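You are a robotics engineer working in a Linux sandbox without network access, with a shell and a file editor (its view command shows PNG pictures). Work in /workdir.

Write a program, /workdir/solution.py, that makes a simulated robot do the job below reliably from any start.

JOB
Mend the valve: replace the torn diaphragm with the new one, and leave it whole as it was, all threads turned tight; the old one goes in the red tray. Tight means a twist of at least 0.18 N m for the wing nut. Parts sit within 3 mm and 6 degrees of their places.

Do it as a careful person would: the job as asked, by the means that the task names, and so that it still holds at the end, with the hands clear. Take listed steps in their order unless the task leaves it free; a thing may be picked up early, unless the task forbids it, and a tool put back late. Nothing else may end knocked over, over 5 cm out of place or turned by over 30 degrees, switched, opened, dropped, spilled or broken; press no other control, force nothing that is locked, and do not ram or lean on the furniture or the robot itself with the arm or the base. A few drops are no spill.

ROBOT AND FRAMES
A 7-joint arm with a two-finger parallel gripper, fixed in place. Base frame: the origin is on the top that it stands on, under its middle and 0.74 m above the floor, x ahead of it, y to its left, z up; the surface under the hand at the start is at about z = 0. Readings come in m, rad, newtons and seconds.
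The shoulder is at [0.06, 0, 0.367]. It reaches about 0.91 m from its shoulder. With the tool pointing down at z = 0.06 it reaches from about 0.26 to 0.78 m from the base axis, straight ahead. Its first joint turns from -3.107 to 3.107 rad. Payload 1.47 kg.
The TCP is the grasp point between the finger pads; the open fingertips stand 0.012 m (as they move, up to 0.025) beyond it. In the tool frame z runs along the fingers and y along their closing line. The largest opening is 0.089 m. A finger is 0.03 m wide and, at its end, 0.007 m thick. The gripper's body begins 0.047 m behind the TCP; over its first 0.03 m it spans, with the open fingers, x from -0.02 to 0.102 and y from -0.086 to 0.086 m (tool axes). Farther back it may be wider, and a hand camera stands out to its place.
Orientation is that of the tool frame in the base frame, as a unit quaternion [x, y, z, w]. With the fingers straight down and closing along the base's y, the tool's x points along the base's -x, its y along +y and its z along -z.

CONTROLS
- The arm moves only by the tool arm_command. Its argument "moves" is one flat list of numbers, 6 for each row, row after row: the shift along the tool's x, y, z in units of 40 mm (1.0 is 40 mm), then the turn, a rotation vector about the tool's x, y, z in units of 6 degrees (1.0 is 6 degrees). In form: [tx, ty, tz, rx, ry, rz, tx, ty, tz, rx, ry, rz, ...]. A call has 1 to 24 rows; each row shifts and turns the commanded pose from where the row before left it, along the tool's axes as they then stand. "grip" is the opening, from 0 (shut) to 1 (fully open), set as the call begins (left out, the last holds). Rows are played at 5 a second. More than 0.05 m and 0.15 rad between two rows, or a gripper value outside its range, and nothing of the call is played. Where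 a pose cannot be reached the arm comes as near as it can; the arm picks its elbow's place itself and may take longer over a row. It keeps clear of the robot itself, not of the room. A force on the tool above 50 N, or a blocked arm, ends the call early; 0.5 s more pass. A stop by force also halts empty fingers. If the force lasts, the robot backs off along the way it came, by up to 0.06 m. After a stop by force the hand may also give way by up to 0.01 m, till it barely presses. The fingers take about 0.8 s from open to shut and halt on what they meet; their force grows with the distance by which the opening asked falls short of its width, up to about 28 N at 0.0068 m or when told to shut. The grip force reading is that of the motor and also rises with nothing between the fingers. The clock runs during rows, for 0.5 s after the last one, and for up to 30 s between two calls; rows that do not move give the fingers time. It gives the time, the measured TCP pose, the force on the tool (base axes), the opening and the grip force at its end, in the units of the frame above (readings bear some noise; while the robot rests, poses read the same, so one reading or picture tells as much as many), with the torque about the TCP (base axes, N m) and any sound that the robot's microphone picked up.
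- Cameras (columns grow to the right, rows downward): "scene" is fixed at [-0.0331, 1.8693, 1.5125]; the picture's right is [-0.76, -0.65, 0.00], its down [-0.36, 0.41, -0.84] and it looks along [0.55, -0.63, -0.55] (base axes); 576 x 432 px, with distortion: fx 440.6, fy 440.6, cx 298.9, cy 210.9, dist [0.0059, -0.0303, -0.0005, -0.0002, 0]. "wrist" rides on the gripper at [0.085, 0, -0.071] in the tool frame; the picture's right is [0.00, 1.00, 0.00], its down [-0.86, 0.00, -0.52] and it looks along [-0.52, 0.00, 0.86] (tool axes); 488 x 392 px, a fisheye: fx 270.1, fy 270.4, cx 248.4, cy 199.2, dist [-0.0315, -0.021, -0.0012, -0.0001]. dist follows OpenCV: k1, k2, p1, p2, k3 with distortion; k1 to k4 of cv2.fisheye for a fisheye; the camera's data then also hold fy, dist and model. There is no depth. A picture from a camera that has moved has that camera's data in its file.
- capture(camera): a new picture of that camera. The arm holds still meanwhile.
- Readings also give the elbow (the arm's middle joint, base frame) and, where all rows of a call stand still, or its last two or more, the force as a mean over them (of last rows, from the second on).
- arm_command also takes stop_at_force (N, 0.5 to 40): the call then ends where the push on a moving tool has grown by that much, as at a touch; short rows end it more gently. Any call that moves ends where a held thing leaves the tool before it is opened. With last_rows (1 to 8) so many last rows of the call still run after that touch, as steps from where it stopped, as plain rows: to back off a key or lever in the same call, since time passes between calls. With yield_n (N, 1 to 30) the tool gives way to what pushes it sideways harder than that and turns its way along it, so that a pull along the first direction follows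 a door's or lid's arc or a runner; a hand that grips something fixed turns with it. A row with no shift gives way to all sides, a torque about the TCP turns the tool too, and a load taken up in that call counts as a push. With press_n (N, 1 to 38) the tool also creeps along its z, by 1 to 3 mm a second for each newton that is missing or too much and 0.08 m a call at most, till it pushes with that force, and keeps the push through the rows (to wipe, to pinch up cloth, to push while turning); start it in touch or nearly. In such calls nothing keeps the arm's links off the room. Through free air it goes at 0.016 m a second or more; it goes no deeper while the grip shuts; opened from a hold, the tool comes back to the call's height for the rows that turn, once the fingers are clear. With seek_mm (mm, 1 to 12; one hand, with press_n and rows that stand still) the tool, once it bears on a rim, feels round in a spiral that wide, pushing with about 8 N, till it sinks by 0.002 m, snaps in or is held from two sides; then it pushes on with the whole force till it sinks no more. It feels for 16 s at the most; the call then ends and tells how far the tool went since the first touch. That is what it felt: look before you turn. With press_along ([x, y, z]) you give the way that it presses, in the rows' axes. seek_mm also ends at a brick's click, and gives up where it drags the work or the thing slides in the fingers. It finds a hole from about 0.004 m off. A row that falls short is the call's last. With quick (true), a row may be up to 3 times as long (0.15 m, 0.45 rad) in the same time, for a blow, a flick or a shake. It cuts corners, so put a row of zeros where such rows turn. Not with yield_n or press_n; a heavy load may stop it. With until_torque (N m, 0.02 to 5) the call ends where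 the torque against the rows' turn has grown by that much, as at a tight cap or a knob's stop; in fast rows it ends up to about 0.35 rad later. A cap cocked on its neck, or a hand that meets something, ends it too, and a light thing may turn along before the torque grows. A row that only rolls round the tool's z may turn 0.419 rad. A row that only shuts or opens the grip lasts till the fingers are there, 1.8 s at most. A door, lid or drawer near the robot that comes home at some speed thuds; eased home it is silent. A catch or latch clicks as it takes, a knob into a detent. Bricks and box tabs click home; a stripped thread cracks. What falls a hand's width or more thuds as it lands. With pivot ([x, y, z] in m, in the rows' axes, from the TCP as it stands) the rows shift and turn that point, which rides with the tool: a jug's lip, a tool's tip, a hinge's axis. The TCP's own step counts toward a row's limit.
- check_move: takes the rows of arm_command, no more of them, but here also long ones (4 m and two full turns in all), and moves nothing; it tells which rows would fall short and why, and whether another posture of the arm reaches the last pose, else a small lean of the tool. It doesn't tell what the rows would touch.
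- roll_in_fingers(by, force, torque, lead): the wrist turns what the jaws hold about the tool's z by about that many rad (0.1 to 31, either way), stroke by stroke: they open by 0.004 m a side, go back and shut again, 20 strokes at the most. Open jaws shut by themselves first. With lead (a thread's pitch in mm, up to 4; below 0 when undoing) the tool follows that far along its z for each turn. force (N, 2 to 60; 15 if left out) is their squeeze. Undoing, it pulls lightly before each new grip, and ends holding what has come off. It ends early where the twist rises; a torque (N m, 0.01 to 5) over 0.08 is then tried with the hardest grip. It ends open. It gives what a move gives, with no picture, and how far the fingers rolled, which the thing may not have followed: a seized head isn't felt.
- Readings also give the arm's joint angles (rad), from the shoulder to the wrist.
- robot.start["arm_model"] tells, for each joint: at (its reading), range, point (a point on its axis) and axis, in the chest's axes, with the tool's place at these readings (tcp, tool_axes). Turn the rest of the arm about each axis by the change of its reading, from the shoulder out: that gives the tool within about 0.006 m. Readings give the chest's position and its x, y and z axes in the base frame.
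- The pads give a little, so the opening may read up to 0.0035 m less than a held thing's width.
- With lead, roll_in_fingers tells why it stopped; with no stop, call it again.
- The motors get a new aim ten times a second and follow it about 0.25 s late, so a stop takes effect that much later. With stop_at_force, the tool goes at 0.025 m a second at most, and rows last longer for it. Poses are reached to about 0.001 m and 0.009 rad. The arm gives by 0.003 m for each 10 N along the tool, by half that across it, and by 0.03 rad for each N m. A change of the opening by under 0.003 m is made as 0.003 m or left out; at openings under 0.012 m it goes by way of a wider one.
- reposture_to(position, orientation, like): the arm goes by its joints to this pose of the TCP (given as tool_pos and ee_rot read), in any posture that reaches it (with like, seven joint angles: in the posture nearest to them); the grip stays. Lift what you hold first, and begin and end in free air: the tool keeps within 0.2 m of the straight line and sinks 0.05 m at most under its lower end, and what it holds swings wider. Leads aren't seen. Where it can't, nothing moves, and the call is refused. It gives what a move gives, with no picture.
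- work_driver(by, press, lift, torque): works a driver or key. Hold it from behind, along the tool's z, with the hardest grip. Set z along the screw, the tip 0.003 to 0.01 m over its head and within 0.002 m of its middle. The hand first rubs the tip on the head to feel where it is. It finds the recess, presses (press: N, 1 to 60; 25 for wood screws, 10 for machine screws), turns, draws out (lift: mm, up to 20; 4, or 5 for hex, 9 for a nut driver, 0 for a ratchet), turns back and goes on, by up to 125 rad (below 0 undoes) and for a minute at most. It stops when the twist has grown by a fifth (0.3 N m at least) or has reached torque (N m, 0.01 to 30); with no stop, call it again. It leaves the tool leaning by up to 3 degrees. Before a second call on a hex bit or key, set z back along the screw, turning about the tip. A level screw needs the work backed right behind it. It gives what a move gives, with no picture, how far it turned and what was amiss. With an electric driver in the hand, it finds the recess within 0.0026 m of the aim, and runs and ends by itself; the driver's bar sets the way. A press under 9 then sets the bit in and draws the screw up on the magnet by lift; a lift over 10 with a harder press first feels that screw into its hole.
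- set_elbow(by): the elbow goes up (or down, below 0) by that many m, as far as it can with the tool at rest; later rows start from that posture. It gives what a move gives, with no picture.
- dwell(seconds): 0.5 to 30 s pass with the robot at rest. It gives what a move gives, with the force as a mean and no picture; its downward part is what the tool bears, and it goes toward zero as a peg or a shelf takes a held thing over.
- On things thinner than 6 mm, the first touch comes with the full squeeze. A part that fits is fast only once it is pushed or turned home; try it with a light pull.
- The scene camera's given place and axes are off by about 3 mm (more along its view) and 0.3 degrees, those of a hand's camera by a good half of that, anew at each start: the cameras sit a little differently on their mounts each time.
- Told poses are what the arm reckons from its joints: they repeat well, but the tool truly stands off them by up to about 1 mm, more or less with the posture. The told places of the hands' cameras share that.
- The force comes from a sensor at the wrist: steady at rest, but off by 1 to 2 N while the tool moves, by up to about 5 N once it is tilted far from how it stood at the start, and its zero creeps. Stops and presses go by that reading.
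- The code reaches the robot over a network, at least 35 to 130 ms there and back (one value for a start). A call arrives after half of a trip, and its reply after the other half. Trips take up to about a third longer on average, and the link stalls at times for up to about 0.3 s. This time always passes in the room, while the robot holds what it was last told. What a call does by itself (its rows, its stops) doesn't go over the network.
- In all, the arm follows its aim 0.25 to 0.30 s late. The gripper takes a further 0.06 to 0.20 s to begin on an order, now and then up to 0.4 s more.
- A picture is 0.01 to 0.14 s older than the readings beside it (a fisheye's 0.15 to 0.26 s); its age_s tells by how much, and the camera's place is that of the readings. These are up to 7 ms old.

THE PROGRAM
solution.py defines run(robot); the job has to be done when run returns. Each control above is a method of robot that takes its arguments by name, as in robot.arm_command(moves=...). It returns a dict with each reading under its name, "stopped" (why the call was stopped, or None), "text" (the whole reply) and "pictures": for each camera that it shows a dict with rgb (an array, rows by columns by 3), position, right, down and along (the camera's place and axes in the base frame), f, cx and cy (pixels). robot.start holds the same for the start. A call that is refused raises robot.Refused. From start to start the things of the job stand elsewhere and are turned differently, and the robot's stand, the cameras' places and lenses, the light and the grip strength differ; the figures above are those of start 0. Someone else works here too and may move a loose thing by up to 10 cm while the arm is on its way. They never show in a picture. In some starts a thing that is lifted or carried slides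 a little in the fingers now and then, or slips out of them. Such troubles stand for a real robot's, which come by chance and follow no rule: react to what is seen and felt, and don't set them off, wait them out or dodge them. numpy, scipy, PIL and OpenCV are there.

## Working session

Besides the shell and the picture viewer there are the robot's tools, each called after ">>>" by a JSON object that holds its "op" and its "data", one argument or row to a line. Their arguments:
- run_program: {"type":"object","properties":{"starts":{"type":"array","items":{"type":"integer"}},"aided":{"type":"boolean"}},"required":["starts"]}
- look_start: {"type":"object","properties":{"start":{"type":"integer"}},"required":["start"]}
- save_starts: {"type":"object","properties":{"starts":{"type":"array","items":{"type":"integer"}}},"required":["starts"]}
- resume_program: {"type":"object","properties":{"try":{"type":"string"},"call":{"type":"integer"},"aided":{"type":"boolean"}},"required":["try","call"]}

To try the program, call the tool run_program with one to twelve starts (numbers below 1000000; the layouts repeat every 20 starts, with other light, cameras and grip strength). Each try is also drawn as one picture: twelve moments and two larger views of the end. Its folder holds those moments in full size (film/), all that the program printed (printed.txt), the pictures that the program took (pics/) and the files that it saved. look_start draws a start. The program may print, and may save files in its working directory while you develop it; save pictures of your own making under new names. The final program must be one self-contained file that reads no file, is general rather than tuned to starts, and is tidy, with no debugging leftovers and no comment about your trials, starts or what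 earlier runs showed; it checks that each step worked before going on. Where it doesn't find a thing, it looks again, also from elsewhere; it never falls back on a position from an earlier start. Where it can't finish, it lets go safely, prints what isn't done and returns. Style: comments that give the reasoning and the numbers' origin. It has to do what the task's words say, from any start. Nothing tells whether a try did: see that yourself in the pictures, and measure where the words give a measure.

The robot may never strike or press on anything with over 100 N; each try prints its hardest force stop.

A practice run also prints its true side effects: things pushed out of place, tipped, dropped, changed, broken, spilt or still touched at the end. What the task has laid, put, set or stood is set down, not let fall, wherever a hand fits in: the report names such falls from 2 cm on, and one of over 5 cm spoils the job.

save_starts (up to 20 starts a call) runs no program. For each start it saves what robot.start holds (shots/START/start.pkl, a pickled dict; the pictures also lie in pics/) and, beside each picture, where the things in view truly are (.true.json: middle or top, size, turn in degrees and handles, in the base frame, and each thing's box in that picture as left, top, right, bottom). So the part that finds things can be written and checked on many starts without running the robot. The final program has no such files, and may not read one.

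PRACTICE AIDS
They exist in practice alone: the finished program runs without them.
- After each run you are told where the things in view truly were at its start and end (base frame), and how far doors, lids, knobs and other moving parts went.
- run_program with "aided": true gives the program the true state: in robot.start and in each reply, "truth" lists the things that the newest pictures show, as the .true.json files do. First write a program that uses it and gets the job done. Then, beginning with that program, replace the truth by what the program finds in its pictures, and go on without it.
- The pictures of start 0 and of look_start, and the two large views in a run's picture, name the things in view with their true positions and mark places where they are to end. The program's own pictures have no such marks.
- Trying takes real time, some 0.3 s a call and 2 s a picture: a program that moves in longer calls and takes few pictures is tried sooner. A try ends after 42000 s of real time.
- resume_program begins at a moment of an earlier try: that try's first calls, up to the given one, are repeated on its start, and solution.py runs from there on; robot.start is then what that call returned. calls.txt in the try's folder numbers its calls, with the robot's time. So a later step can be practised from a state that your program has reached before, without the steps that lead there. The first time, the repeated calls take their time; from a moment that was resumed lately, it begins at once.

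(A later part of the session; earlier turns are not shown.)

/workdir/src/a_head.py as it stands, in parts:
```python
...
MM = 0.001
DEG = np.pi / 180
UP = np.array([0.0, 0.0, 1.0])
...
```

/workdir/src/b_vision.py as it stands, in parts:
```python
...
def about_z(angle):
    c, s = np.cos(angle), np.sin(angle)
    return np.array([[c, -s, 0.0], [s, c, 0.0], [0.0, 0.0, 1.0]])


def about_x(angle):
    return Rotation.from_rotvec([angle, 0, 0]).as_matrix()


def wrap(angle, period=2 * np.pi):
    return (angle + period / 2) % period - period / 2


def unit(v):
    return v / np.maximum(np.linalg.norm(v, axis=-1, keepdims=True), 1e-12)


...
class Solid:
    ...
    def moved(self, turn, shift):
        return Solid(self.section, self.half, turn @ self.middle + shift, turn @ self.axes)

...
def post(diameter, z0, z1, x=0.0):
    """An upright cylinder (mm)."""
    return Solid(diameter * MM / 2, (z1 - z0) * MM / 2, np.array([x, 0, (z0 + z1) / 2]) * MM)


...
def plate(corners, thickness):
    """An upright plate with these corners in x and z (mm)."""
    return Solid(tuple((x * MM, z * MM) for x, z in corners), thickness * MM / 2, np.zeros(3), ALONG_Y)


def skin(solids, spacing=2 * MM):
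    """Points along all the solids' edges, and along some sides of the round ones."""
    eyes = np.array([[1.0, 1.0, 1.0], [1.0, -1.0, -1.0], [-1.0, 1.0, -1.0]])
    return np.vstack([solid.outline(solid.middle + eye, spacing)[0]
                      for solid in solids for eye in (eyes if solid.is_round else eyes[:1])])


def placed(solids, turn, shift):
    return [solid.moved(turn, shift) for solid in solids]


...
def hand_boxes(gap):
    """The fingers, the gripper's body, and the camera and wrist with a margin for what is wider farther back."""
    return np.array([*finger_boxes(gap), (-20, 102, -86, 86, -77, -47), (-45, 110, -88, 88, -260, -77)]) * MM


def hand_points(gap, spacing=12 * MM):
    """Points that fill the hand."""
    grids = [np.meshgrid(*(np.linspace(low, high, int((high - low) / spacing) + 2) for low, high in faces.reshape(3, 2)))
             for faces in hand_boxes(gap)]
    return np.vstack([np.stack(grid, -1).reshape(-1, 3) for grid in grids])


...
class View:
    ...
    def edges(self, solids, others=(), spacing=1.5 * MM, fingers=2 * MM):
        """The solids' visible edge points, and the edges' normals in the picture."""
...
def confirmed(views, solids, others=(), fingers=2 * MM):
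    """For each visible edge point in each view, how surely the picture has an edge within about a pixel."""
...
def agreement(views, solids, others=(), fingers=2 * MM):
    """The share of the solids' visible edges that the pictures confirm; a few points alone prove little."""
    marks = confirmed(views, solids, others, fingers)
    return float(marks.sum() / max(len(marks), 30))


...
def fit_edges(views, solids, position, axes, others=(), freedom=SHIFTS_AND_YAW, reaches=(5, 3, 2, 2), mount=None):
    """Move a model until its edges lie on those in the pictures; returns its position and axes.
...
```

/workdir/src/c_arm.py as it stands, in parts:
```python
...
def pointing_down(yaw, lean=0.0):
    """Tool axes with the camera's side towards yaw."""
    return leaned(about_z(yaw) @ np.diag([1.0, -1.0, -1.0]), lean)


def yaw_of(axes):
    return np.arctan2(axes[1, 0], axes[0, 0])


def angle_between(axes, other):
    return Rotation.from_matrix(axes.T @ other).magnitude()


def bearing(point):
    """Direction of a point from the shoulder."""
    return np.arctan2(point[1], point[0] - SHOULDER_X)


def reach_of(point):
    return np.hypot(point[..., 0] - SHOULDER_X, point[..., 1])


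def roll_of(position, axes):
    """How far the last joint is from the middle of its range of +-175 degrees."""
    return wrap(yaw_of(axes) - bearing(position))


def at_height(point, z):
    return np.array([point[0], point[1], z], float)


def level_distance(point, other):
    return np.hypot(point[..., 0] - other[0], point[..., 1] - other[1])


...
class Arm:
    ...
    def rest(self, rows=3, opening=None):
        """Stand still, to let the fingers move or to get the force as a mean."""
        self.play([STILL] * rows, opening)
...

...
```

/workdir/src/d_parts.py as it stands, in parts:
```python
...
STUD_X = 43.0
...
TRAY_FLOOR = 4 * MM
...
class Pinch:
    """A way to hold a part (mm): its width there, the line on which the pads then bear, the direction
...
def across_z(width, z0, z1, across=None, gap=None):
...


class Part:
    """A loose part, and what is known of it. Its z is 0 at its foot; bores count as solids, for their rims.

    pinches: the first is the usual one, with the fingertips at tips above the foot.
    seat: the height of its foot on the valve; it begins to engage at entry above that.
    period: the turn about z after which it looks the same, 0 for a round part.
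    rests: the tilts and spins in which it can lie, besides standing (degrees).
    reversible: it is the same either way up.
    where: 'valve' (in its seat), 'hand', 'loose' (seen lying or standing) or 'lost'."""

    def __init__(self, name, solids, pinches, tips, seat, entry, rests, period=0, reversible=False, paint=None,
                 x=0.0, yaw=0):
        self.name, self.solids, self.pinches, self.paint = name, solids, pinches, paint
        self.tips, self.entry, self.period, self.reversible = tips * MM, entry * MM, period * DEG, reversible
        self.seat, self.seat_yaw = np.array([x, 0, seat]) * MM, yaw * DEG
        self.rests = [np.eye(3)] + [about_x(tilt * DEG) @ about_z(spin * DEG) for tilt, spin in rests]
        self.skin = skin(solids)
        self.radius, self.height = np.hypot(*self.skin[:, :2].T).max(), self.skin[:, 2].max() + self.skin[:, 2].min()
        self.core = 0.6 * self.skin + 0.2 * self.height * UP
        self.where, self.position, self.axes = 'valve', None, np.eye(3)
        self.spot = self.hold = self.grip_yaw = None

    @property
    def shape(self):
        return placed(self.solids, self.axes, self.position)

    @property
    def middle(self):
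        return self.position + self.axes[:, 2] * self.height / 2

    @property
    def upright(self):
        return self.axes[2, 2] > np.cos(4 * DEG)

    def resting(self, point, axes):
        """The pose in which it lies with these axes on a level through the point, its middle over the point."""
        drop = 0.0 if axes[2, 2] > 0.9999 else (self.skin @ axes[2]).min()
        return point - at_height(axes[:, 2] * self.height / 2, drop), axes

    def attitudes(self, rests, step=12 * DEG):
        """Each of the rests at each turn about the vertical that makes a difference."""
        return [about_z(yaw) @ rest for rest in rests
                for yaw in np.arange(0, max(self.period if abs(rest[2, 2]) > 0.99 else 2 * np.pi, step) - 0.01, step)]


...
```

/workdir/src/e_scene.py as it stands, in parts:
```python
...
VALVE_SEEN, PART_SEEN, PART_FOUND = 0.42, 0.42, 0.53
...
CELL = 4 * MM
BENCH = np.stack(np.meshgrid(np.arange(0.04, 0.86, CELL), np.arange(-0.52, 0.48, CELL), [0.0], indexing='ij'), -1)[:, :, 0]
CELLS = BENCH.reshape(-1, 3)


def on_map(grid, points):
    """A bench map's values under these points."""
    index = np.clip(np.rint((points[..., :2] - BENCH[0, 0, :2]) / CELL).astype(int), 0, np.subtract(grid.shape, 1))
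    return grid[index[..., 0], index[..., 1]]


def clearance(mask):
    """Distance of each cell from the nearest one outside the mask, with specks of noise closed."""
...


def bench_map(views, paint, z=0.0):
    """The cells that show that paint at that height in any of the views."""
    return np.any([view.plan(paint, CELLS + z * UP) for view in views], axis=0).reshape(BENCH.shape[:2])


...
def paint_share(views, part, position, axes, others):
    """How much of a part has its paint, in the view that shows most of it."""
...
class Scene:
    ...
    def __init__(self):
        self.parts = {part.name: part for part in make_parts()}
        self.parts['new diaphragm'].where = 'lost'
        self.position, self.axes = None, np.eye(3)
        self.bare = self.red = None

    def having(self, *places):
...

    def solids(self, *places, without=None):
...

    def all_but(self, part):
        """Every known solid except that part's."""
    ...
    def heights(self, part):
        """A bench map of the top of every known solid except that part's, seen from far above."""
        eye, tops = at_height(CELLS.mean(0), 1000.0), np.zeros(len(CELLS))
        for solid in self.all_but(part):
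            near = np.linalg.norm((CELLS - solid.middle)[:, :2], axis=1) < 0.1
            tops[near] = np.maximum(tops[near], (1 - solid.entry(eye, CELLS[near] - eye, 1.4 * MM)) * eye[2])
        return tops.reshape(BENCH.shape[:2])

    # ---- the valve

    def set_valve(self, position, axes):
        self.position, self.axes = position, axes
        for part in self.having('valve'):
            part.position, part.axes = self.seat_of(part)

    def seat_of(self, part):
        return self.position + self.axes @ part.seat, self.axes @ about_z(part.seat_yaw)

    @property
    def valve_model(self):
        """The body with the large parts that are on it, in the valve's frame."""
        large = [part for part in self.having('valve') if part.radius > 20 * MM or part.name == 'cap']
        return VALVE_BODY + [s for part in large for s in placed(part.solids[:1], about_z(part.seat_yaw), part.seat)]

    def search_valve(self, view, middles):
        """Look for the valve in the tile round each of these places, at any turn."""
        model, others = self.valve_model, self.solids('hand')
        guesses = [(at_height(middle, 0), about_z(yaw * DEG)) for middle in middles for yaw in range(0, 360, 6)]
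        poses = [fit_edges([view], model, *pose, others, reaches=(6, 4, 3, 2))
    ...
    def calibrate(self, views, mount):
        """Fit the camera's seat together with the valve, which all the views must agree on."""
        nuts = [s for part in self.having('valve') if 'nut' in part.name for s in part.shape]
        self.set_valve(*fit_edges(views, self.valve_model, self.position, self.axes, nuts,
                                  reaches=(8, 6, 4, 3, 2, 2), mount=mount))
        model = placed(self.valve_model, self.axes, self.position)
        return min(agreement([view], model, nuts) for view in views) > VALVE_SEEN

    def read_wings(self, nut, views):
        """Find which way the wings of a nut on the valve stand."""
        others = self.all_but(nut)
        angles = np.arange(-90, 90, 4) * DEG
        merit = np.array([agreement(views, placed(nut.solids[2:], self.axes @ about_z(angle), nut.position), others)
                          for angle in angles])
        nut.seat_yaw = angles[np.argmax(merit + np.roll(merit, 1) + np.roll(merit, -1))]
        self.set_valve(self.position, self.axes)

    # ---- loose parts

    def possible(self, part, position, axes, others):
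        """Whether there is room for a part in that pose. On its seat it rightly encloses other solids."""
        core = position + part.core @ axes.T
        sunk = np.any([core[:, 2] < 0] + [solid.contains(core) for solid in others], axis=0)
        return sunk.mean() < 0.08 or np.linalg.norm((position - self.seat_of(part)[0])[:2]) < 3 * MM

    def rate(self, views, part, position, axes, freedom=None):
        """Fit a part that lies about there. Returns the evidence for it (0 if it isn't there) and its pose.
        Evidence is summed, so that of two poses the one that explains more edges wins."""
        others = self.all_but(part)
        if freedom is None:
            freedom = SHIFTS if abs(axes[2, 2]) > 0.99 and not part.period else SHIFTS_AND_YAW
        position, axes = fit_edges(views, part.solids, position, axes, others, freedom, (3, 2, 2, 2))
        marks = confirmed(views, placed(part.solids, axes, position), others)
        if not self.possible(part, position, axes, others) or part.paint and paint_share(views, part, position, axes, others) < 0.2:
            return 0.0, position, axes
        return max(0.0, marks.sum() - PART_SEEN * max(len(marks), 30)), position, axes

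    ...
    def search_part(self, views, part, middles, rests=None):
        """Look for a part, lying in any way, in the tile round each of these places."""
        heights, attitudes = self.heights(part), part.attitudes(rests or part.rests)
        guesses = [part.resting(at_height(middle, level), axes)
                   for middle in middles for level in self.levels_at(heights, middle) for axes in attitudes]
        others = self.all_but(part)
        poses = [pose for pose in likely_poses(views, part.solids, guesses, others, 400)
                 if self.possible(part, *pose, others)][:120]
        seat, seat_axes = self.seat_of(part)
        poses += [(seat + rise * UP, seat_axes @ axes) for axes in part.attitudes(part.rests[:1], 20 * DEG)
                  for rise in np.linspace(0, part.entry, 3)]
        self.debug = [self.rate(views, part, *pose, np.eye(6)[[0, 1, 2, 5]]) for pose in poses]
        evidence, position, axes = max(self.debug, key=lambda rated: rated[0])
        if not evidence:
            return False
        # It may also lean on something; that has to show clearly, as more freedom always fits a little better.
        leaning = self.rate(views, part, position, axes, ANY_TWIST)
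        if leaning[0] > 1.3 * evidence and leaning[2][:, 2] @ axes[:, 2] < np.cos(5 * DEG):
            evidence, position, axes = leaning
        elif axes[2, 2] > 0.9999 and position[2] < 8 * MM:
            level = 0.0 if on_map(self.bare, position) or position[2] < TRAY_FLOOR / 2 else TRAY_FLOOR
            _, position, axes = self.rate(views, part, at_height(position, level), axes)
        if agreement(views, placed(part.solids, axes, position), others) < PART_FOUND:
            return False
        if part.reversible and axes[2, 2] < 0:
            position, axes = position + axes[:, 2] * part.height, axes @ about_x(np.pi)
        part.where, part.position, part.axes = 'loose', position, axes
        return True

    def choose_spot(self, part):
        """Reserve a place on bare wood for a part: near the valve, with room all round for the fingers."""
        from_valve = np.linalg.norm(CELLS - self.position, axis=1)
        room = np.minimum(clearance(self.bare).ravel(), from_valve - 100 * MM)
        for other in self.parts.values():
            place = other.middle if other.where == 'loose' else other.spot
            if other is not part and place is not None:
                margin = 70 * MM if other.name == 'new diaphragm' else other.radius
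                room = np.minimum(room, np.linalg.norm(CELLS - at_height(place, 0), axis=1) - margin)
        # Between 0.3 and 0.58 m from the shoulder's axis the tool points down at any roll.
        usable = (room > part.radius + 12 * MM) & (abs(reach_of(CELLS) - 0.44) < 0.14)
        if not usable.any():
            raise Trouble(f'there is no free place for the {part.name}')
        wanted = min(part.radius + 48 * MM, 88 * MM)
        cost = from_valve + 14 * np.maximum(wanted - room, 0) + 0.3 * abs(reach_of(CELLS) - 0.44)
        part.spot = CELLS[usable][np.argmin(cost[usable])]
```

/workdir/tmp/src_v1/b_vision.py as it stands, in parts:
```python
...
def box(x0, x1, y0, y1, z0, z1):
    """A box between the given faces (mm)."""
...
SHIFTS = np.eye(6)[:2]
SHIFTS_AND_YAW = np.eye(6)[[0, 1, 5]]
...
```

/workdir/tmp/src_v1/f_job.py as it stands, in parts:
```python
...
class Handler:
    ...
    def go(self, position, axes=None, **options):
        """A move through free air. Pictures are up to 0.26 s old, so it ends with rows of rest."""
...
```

View /workdir/tmp/a.png

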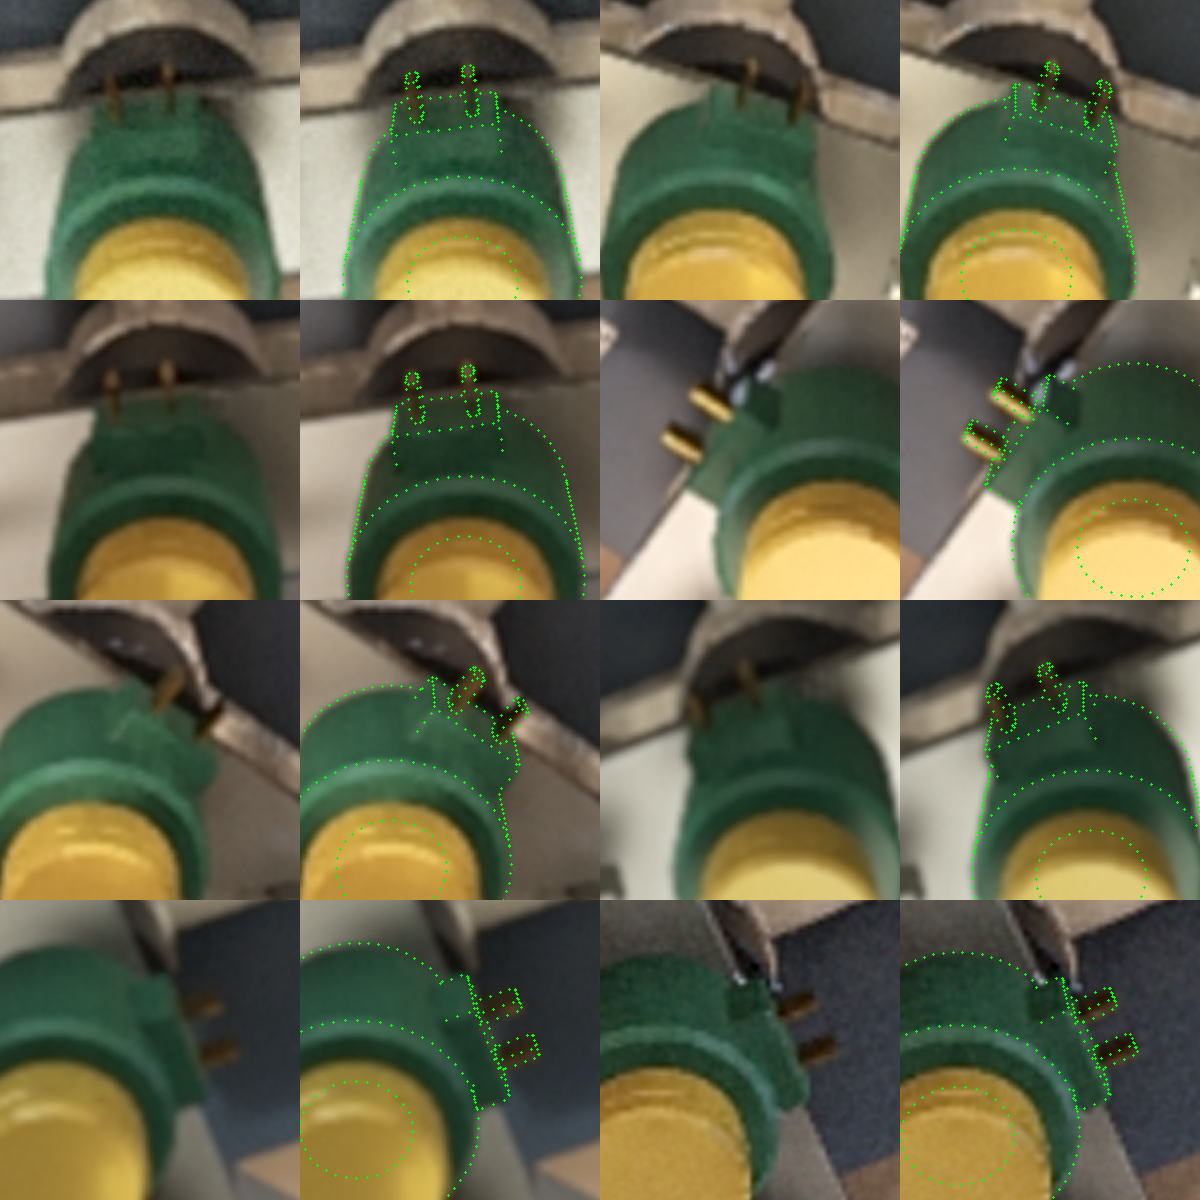

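```bash
cd /workdir && python3 - <<'E'
s=open('src/d_parts.py').read()
a=s.index('class Part:'); 
s=s[:a]+'''class Part:
    """A loose part, and what is known of it. Its z is 0 at its foot; bores count as solids, for their rims.

    pinches: the first is the usual one, with the fingertips at tips above the foot.
    seat: the height of its foot on the valve. It begins to engage at entry above that, and
        stops short of it by proud until it is screwed or pressed home.
    period: the turn about z after which it looks the same, 0 for a round part.
    rests: the tilts and spins in which it can lie, besides standing (degrees).
    reversible: it is the same either way up.
    where: 'valve' (in its seat), 'hand', 'loose' (seen lying or standing) or 'lost'."""

    def __init__(self, name, solids, pinches, tips, seat, entry, rests, proud=0.0, period=0, reversible=False,
                 paint=None, x=0.0, yaw=0):
        self.name, self.solids, self.pinches, self.paint = name, solids, pinches, paint
        self.tips, self.entry, self.proud = tips * MM, entry * MM, proud * MM
        self.period, self.reversible, self.is_nut = period * DEG, reversible, x != 0
        self.seat, self.seat_yaw = np.array([x, 0, seat]) * MM, yaw * DEG
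        self.rests = [np.eye(3)] + [about_x(tilt * DEG) @ about_z(spin * DEG) for tilt, spin in rests]
        self.skin = skin(solids)
        self.radius, self.height = np.hypot(*self.skin[:, :2].T).max(), self.skin[:, 2].max() + self.skin[:, 2].min()
        self.core = 0.6 * self.skin + 0.2 * self.height * UP
        self.where, self.position, self.axes = 'valve', None, np.eye(3)
        self.spot = self.hold = None
        self.rise = 0.0           # of a nut along its stud
        self.put = None           # where the hand last let it go: 'bench', 'tray' or 'valve'
        self.fastened = False
        self.failed_grips = []    # its place and the tool's axes at each
        self.missed_at = []       # places where a close look did not show it

    @property
    def shape(self):
        return placed(self.solids, self.axes, self.position)

    @property
    def middle(self):
        return self.position + self.axes[:, 2] * self.height / 2

    @property
    def upright(self):
        return self.axes[2, 2] > np.cos(4 * DEG)

    def resting(self, point, axes):
        """The pose in which it lies with these axes on a level through the point, its middle over the point."""
        drop = 0.0 if axes[2, 2] > 0.9999 else (self.skin @ axes[2]).min()
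        return point - at_height(axes[:, 2] * self.height / 2, drop), axes

    def attitudes(self, rests, step=12 * DEG):
        """Each of the rests at each turn about the vertical that makes a difference."""
        return [about_z(yaw) @ rest for rest in rests
                for yaw in np.arange(0, max(self.period if abs(rest[2, 2]) > 0.99 else 2 * np.pi, step) - 0.01, step)]

    def lay(self, position, axes):
        """Note that it lies loose in this pose; of the two poses of a reversible part, take the upright one."""
        if self.reversible and axes[2, 2] < 0:
            position, axes = position + axes[:, 2] * self.height, axes @ about_x(np.pi)
        self.where, self.position, self.axes = 'loose', position, axes


def make_parts():
    """The parts in the order in which they come off; then the spare."""
    x, y = np.eye(3)[:2]
    pins = [box(20.7, 26.7, side * 3.2, side * 4.8, 13, 17.5) for side in (-1, 1)]
    coil = [post(33.6, 1, 29), post(15.5, 1, 29), box(14, 20.7, -7.5, 7.5, 8.5, 21.5), *pins]
    wing = plate([(5.2, 2.3), (11.8, 5.4), (13.8, 12.4), (13.1, 15), (8.7, 16), (5, 9.1)], 2.5)
    nut = dict(solids=[post(11.5, 0, 8.5), post(4.8, 0, 8.5), wing, wing.moved(about_z(np.pi), np.zeros(3))],
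               pinches=[across_z(12, 1, 8, y), across_z(28, 10, 14, x)],
               tips=2, seat=75, entry=10, proud=4.6, rests=[(90, 0), (121, 0), (180, 0)], period=180)
    bracket = [box(-55, 55, -17, 17, 0, 5.6), post(15.6, 0, 5.6), post(5.5, 0, 5.6, -STUD_X), post(5.5, 0, 5.6, STUD_X)]
    # The rubber stem gives so far that the fingers read 8 mm.
    diaphragm = dict(pinches=[across_z(15, 6, 17, gap=8)], tips=8, seat=45, entry=5, rests=[(110, 0), (180, 0)])
    return [
        Part('cap', [post(23.7, 0, 11.5), post(15.5, 0, 8)], [across_z(24, 1, 11)],
             tips=1.5, seat=106, entry=7, proud=1.2, rests=[(90, 0), (180, 0)], paint='yellow'),
        Part('coil', coil, [across_z(33.8, 2, 28, y), across_z(33.8, 2, 28)], tips=18, seat=75, entry=38,
             rests=[(90, spin) for spin in range(-40, 91, 26)], period=360, reversible=True, paint='green', yaw=-90),
        Part('first wing nut', **nut, x=STUD_X),
        Part('second wing nut', **nut, x=-STUD_X),
        Part('bracket', bracket, [Pinch(33.8, (-15, 0, 3), (15, 0, 3), y)],
             tips=0.8, seat=69, entry=44, rests=[(25, 0), (90, 0)], period=180, reversible=True),
        Part('bonnet', [post(41.4, 0, 23.8), post(35, 0, 15), post(14.6, 23.8, 67.2)],
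             [across_z(14.8, 26, 66), across_z(42, 2, 22)], tips=42, seat=45, entry=40, rests=[(107, 0)]),
        Part('plunger', [post(7.6, 0.5, 29.5)], [across_z(8, 1, 29)],
             tips=15, seat=55, entry=8, rests=[(90, 0)], reversible=True),
        Part('torn diaphragm', [post(24.8, 0, 3.6), post(14.6, 3.6, 12), post(14.6, 12, 18), post(8.3, 10, 18)],
             **diaphragm),
        Part('new diaphragm', [post(25, 0, 2.2), post(14.6, 2.2, 17.2), post(8.5, 10, 17.2)], **diaphragm,
             paint='blue')]
'''
open('src/d_parts.py','w').write(s)

s=open('src/e_scene.py').read()
s=s.replace('''CELLS = BENCH.reshape(-1, 3)
''','''CELLS = BENCH.reshape(-1, 3)

# Whatever isn't bare wood is taken to be as high as the trays' rims, except for
# the leaflet, which stands at the bench's right edge, beyond the red tray.
RIM, LEAFLET_TOP = 26 * MM, 0.28
''')
s=s.replace('''        self.bare = self.red = None
''','''        self.bare = self.red = np.zeros(BENCH.shape[:2], bool)
''')
s=s.replace('''        return tops.reshape(BENCH.shape[:2])

''','''        return tops.reshape(BENCH.shape[:2])

    def skyline(self, part):
        """A bench map of what the hand and that part must keep above, 8 mm wider than the things are."""
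        tops = np.maximum(self.heights(part), np.where(self.bare, 0.0, RIM))
        tops[BENCH[..., 1] < (self.red_tray[1] if self.red.any() else -0.2) - 0.15] = LEAFLET_TOP
        return cv2.dilate(tops, np.ones((5, 5), np.uint8))

    def obstacles(self, part):
        """Points on the edges and tops of every known solid except that part's."""
        tops = CELLS + self.heights(part).reshape(-1, 1) * UP
        return np.vstack([skin(self.all_but(part)), tops[tops[:, 2] > 0]])

    def unknown(self, points):
        """Which points are low enough to meet a tray."""
        return (points[:, 2] < RIM) & ~on_map(self.bare, points) & (level_distance(points, self.position) > 90 * MM)

    @property
    def red_tray(self):
        return CELLS[np.argmax(clearance(self.red))]

''')
s=s.replace("return self.position + self.axes @ part.seat, self.axes @ about_z(part.seat_yaw)","return self.position + self.axes @ part.seat + part.rise * UP, self.axes @ about_z(part.seat_yaw)")
s=s.replace("for part in self.having('valve') if 'nut' in part.name for s","for part in self.having('valve') if part.is_nut for s")
a=s.index('    def read_wings'); b=s.index('    # ---- loose parts')
s=s[:a]+'''    def read_turn(self, views, part):
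        """The axes of a standing nut or coil, from its wings or terminals. These are
        too thin for a fit that starts beside them, so every turn is tried."""
        others = self.all_but(part)
        position, _ = fit_edges(views, part.solids[:2], part.position, part.axes, others, SHIFTS, (3, 2, 2))
        others += placed(part.solids[:2], part.axes, position)
        yaws = np.arange(0, part.period, 1.5 * DEG)
        merit = np.array([(confirmed(views, placed(part.solids[2:], about_z(yaw), position), others) - 0.3).sum()
                          for yaw in yaws])
        return about_z(yaws[np.argmax(2 * merit + np.roll(merit, 1) + np.roll(merit, -1))])

    def in_seat(self, part, position, axes):
        """Whether that pose is the part's seat, as far as pictures can tell: one view errs by up to 1.7 mm."""
        seat, seat_axes = self.seat_of(part)
        askew = wrap(yaw_of(axes) - yaw_of(seat_axes), part.period) if part.period else 0.0
        return np.linalg.norm(position - seat) < 2.5 * MM and axes[2, 2] > np.cos(5 * DEG) and abs(askew) < 3 * DEG

    def shows_seated(self, view, part):
        seat, axes = self.seat_of(part)
        evidence, position, _ = self.rate([view], part, seat, axes, SHIFTS)
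        return evidence > 0 and self.in_seat(part, position, axes)

'''+s[b:]
s=s.replace('''        if freedom is None:
            freedom = SHIFTS if abs(axes[2, 2]) > 0.99 and not part.period else SHIFTS_AND_YAW
''','''        if freedom is None:
            freedom = SHIFTS if abs(axes[2, 2]) > 0.99 and part.period != np.pi else SHIFTS_AND_YAW
''')
s=s.replace('''        if not self.possible(part, position, axes, others) or part.paint and paint_share(views, part, position, axes, others) < 0.2:
            return 0.0, position, axes
''','''        if not self.possible(part, position, axes, others):
            return 0.0, position, axes
        if part.paint and paint_share(views, part, position, axes, others) < 0.2:
            return 0.0, position, axes
''')
s=s.replace('''        """Whether there is room for a part in that pose. On its seat it rightly encloses other solids."""
''','''        """Whether a part can be in that pose. Over its seat it rightly encloses other solids."""
        if sum(np.linalg.norm(position - place) < 8 * MM for place in part.missed_at) > 1:
            return False
''')
s=s.replace("return sunk.mean() < 0.08 or np.linalg.norm((position - self.seat_of(part)[0])[:2]) < 3 * MM","return sunk.mean() < 0.08 or level_distance(position, self.seat_of(part)[0]) < 3 * MM")
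a=s.index('        seat, seat_axes = self.seat_of(part)\n        poses +=')
s=s[:a]+'''        seat, seat_axes = self.seat_of(part)
        if rests is None and min(level_distance(middle, seat) for middle in middles) < 2 * TILE:
            turns = part.attitudes(part.rests[:1], 20 * DEG if part.is_nut else np.pi)
            poses += [(seat + rise * UP, seat_axes @ turn) for turn in turns
                      for rise in np.arange(0, part.entry + 3 * MM, 3 * MM)]
        evidence, position, axes = max((self.rate(views, part, *pose, ANY_TWIST[[0, 1, 2, 5]]) for pose in poses),
                                       key=lambda rated: rated[0], default=(0.0, None, None))
        if not evidence:
            return False
        # It may also lean on something; that has to show clearly, as more freedom always fits a little better.
        leaning = self.rate(views, part, position, axes, ANY_TWIST)
        if leaning[0] > 1.3 * evidence and leaning[2][:, 2] @ axes[:, 2] < np.cos(5 * DEG):
            _, position, axes = leaning
        elif (lowest := part.resting(position, axes)[0][2] - position[2]) > position[2] - 8 * MM:
            level = 0.0 if on_map(self.bare, position) or position[2] - lowest < TRAY_FLOOR / 2 else TRAY_FLOOR
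            _, position, axes = self.rate(views, part, at_height(position, level + lowest), axes)
        if agreement(views, placed(part.solids, axes, position), others) < PART_FOUND:
            return False
        last_yaw = yaw_of(part.axes)
        part.lay(position, axes)
        if part.upright and part.name == 'coil':
            part.axes = self.read_turn(views, part)
        elif part.period == np.pi and abs(wrap(yaw_of(part.axes) - last_yaw)) > np.pi / 2:
            part.axes = part.axes @ about_z(np.pi)
        return True

    # ---- places to put things

    def free_spots(self, part):
        """Places on bare wood for a part, best first: near the valve, with room all round for the fingers."""
        from_valve = level_distance(CELLS, self.position)
        room = np.minimum(clearance(self.bare).ravel(), from_valve - 100 * MM)
        for other in self.parts.values():
            place = other.middle if other.where == 'loose' else other.spot
            if other is not part and place is not None:
                margin = 70 * MM if other.name == 'new diaphragm' and not other.put else other.radius
                room = np.minimum(room, level_distance(CELLS, place) - margin)
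        # Between 0.3 and 0.58 m from the shoulder the tool points down at any roll.
        off_course = abs(reach_of(CELLS) - 0.44)
        cost = from_valve + 14 * np.maximum(min(part.radius + 48 * MM, 88 * MM) - room, 0) + 0.3 * off_course
        if part.spot is not None:
            cost -= 0.1 * (level_distance(CELLS, part.spot) < CELL / 2)
        return spread_out(np.where((room > part.radius + 12 * MM) & (off_course < 0.14), cost, np.inf), 40 * MM)

    def tray_spots(self, view):
        """Places in the red tray, best first: well inside its rim, and towards the valve."""
        red = bench_map([view], 'red', 12 * MM)
        room = clearance(red).ravel()
        if room.max() < 36 * MM:
            return []
        self.red = red
        inside = room > min(42 * MM, room.max() - 3 * MM)
        return [spot + TRAY_FLOOR * UP
                for spot in spread_out(np.where(inside, level_distance(CELLS, self.position), np.inf), 12 * MM)]

    def in_red_tray(self, part):
        outline = cv2.convexHull(CELLS[(clearance(self.red) > 8 * MM).ravel() & (
            level_distance(CELLS, self.red_tray) < 0.1), :2].astype(np.float32))
        return cv2.pointPolygonTest(outline, part.middle[:2].tolist(), False) > 0 and part.middle[2] < 20 * MM
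'''
s=s.replace('''def bench_map(views''','''def spread_out(cost, apart, count=8):
    """The cheapest cells, that far apart."""
    cells = []
    while len(cells) < count and cost.min() < np.inf:
        cells.append(CELLS[np.argmin(cost)])
        cost = np.where(level_distance(CELLS, cells[-1]) < apart, np.inf, cost)
    return cells


def bench_map(views''')
open('src/e_scene.py','w').write(s)
E
cat > src/f_grips.py <<'E'


# --------------------------------------------------------------------------
# Planning how to take a part and how to put it down
# --------------------------------------------------------------------------

TIP = 25 * MM
# With the fingertips on the bench, the rest of the hand clears it at leans from -38 to 68 degrees.
LEANS = np.array([-35, -28, -20, -10, 0, 10, 20, 30, 40, 50, 58, 65]) * DEG
HEADINGS = np.arange(0, 360, 15) * DEG


class Hold:
    """A part's pose in the tool frame, and the opening with which the fingers come and go.
    The usual hold is the one with which the part is fitted: upright, centred, at its set height."""

    def __init__(self, pinch, offset, turn, opening, usual=False):
        self.pinch, self.offset, self.turn, self.opening, self.usual = pinch, offset, turn, opening, usual

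    def tool_pose(self, position, axes):
        tool_axes = axes @ self.turn.T
        return position - tool_axes @ self.offset, tool_axes

    def part_pose(self, tool, tool_axes):
        return tool + tool_axes @ self.offset, tool_axes @ self.turn


def usual_hold(part, yaw, spare=22 * MM):
    """The wings of a nut are wider than its hub, and the open fingers must clear them."""
    pinch = part.pinches[0]
    return Hold(pinch, (part.tips + TIP) * UP, pointing_down(yaw).T @ part.axes,
                pinch.width + spare + 2 * MM * part.is_nut, usual=True)


def room_ahead(points, width, opening, shifts=np.zeros(1)):
    """How far the hand can go along its z before it meets one of the points (tool frame), for each shift
    along its x. The fingers count from their opening down to the width, with 1.5 mm to spare."""
    room = np.full(len(shifts), np.inf)
    for shut, (x0, x1, y0, y1, _, front) in zip(hand_boxes(width), hand_boxes(opening)):
        beside = (points[:, 1] > min(y0 - 1.5 * MM, shut[2] + 0.8 * MM)) if y0 < 0 else points[:, 1] > shut[2] + 0.8 * MM
        beside &= (points[:, 1] < max(y1 + 1.5 * MM, shut[3] - 0.8 * MM)) if y1 > 0 else points[:, 1] < shut[3] - 0.8 * MM
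        x, z = points[beside, 0] - shifts[:, None], points[beside, 2] - max(front, shut[5])
        room = np.minimum(room, np.where((x > x0 - 1.5 * MM) & (x < x1 + 1.5 * MM), z, np.inf).min(1, initial=np.inf))
    return room - 0.7 * MM


def righting_lean(part, turn):
    """The lean at which a part that is held with this turn stands upright."""
    middle = LEANS.mean()
    return middle + wrap(np.arctan2(turn[0, 2], -turn[2, 2]) - middle, np.pi if part.reversible else 2 * np.pi)


def toppling_cost(part, tilt):
    """A part that is let go with a tilt falls on its foot, up to the tilt that brings its middle over the foot's rim."""
    tipping = np.arctan2(np.abs(part.skin[part.skin[:, 2] < MM, 1]).max(), part.height / 2)
    return 6 * abs(tilt) + 4 * (abs(tilt) > 0.8 * tipping)


def arm_cost(scene, position, axes, opening):
    """How awkward a tool pose is. With the wrist within 0.255 m of the shoulder the arm gets in its own way."""
    roll = abs(roll_of(position, axes))
    if roll > 165 * DEG or reach_of(position - 0.25 * axes[:, 2]) < 0.255:
        return np.inf
    points = position + hand_points(opening) @ axes.T
    if points[:, 2].min() < 0.0:
        return np.inf
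    return 0.4 * roll + 1.5 * np.arccos(min(1.0, -axes[2, 2])) + min(4.0, 0.05 * scene.unknown(points).sum())


def closing_lines(part, pinch):
    """Tool axes at no lean whose closing line suits the pinch and is within 30 degrees of level."""
    along = part.axes[:, 2]
    if pinch.across is not None:
        lines = [part.axes @ pinch.across]
    elif abs(along[2]) > np.cos(15 * DEG):
        lines = [unit(np.cross(about_z(yaw)[:, 0], along)) for yaw in HEADINGS[:12]]
    else:
        level = unit(np.cross(UP, along))
        lines = [Rotation.from_rotvec(along * spin * DEG).apply(level) for spin in (0, -20, 20)]
    return [np.column_stack([x, y, np.cross(x, y)])
            for line in lines if abs(line[2]) < 0.5 for y in (line, -line) for x in [unit(np.cross(UP, y))]]


def place_pads(part, pinch, axes, obstacles, opening):
    """With these tool axes, the hold in which the pads bear best and the part can best be stood up; and its cost."""
    turn = axes.T @ part.axes
    line, own = pinch.line @ turn.T, part.skin @ turn.T
    side = line[:, 1].mean()
    shifts = np.arange(line[:, 0].min() - 12 * MM, line[:, 0].max() + 12.1 * MM, 1.5 * MM)
    x, z = np.meshgrid(shifts, np.arange(line[:, 2].min(), line[:, 2].max() + 15 * MM, 0.5 * MM) - TIP, indexing='ij')
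    points = np.vstack([own, (obstacles - part.position) @ axes]) - [0, side, 0]
    corners = hand_points(opening, 1.0)

    def standoff(up):
        """How far the hand stays above the part's lowest point, for that upward direction in the tool frame."""
        return x * up[0] + side * up[1] + z * up[2] + (corners @ up).min() - (own @ up).min()

    # Each millimetre of the line counts in full once it is 3.5 mm inside the pad's edges.
    depth = z[..., None] + TIP - line[:, 2]
    inside = np.minimum(15 * MM - abs(line[:, 0] - x[..., None]), np.minimum(depth, TIP - depth))
    bearing_length = np.clip((inside - 0.5 * MM) / (3 * MM), 0, 1).sum(-1)
    lean = righting_lean(part, turn)
    release = np.clip(lean, LEANS[0], LEANS[-1])
    # Where the fingers reach the bench before the part does, it falls the rest of the way.
    fall = np.maximum(MM - standoff(pointing_down(0, release)[2]), 0)
    cost = (0.5 * np.maximum(9 - bearing_length, 0) + 0.6 * fall / MM + 0.03 * abs(x - line[:, 0].mean()) / MM
            + toppling_cost(part, lean - release))
    free = (z <= room_ahead(points, pinch.width, opening, shifts)[:, None]) & (standoff(axes[2]) > 0.7 * MM)
    cost = np.where(free & (bearing_length > 2.4), cost, np.inf)
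    best = np.unravel_index(np.argmin(cost), cost.shape)
    return cost[best], Hold(pinch, -np.array([x[best], side, z[best]]), turn, opening)


def ways_to_take(scene, part):
    """Holds for a loose part that touch nothing else, best first: the usual ones, then all others."""
    obstacles = scene.obstacles(part)
    obstacles = obstacles[np.linalg.norm(obstacles - part.position, axis=1) < 0.3]

    def ranked(options):
        costs = []
        for cost, hold in options:
            position, axes = hold.tool_pose(part.position, part.axes)
            failures = sum(np.linalg.norm(place - part.position) < 10 * MM and angle_between(tried, axes) < 25 * DEG
                           for place, tried in part.failed_grips)
            if cost < np.inf and not (hold.usual and failures > 1):
                costs.append((cost + 5 * failures + arm_cost(scene, position, axes, hold.opening), hold))
        return [hold for cost, hold in sorted(costs, key=lambda option: option[0]) if cost < np.inf]

    def usual_options():
        for axes in closing_lines(part, part.pinches[0]):
            for extra, spare in ((0, 22 * MM), (2, 10 * MM)):
                hold = usual_hold(part, yaw_of(axes), spare)
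                position, axes = hold.tool_pose(part.position, part.axes)
                # The coil and the bracket go on the valve one way round, which the last joint must allow.
                roll = abs(roll_of(*hold.tool_pose(*scene.seat_of(part)))) if part.period and not part.is_nut else 0.0
                if room_ahead((obstacles - position) @ axes, hold.pinch.width, hold.opening)[0] >= 0:
                    yield extra + roll + 9 * (roll > 160 * DEG), hold

    def other_options():
        for rank, pinch in enumerate(part.pinches):
            for axes in (leaned(level, lean) for level in closing_lines(part, pinch) for lean in LEANS):
                for extra, spare in ((0, 20 * MM), (2, 9 * MM)):
                    cost, hold = place_pads(part, pinch, axes, obstacles, pinch.width + spare)
                    yield cost + extra + rank + 4 * abs(axes[2, 1]), hold

    if part.upright:
        yield from ranked(usual_options())
    yield from ranked(other_options())


def ways_to_put(scene, part, spots):
    """Tool poses that set the held part on one of the spots, as upright as may be; best first."""
    hold, obstacles, options = part.hold, scene.obstacles(part), []
    wanted = righting_lean(part, hold.turn)
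    release = np.clip(wanted, LEANS[0], LEANS[-1])
    leans = [release] + [lean for lean in LEANS if 4 * DEG < abs(lean - release) < 25 * DEG]
    for rank, spot in enumerate(spots):
        for axes in (pointing_down(bearing(spot) + heading, lean) for heading in HEADINGS for lean in leans):
            lean = np.arcsin(axes[2, 0])
            position = hold.tool_pose(*part.resting(spot, axes @ hold.turn))[0]
            position[2] = max(position[2], spot[2] + 0.2 * MM - (hand_points(hold.opening, 1.0) @ axes[2]).min())
            cost = 0.5 * rank + 2 * toppling_cost(part, wanted - lean) + arm_cost(scene, position, axes, hold.opening)
            options.append((cost, spot, position, axes))
    for cost, spot, position, axes in sorted(options, key=lambda option: option[0]):
        # The opening is widened here, so that the part can be taken again from a slightly different place.
        if cost < np.inf and room_ahead((obstacles - position) @ axes, 0.0, hold.opening + 8 * MM)[0] > 3 * MM:
            yield spot, position, axes
E
```

```text
(no output)
```

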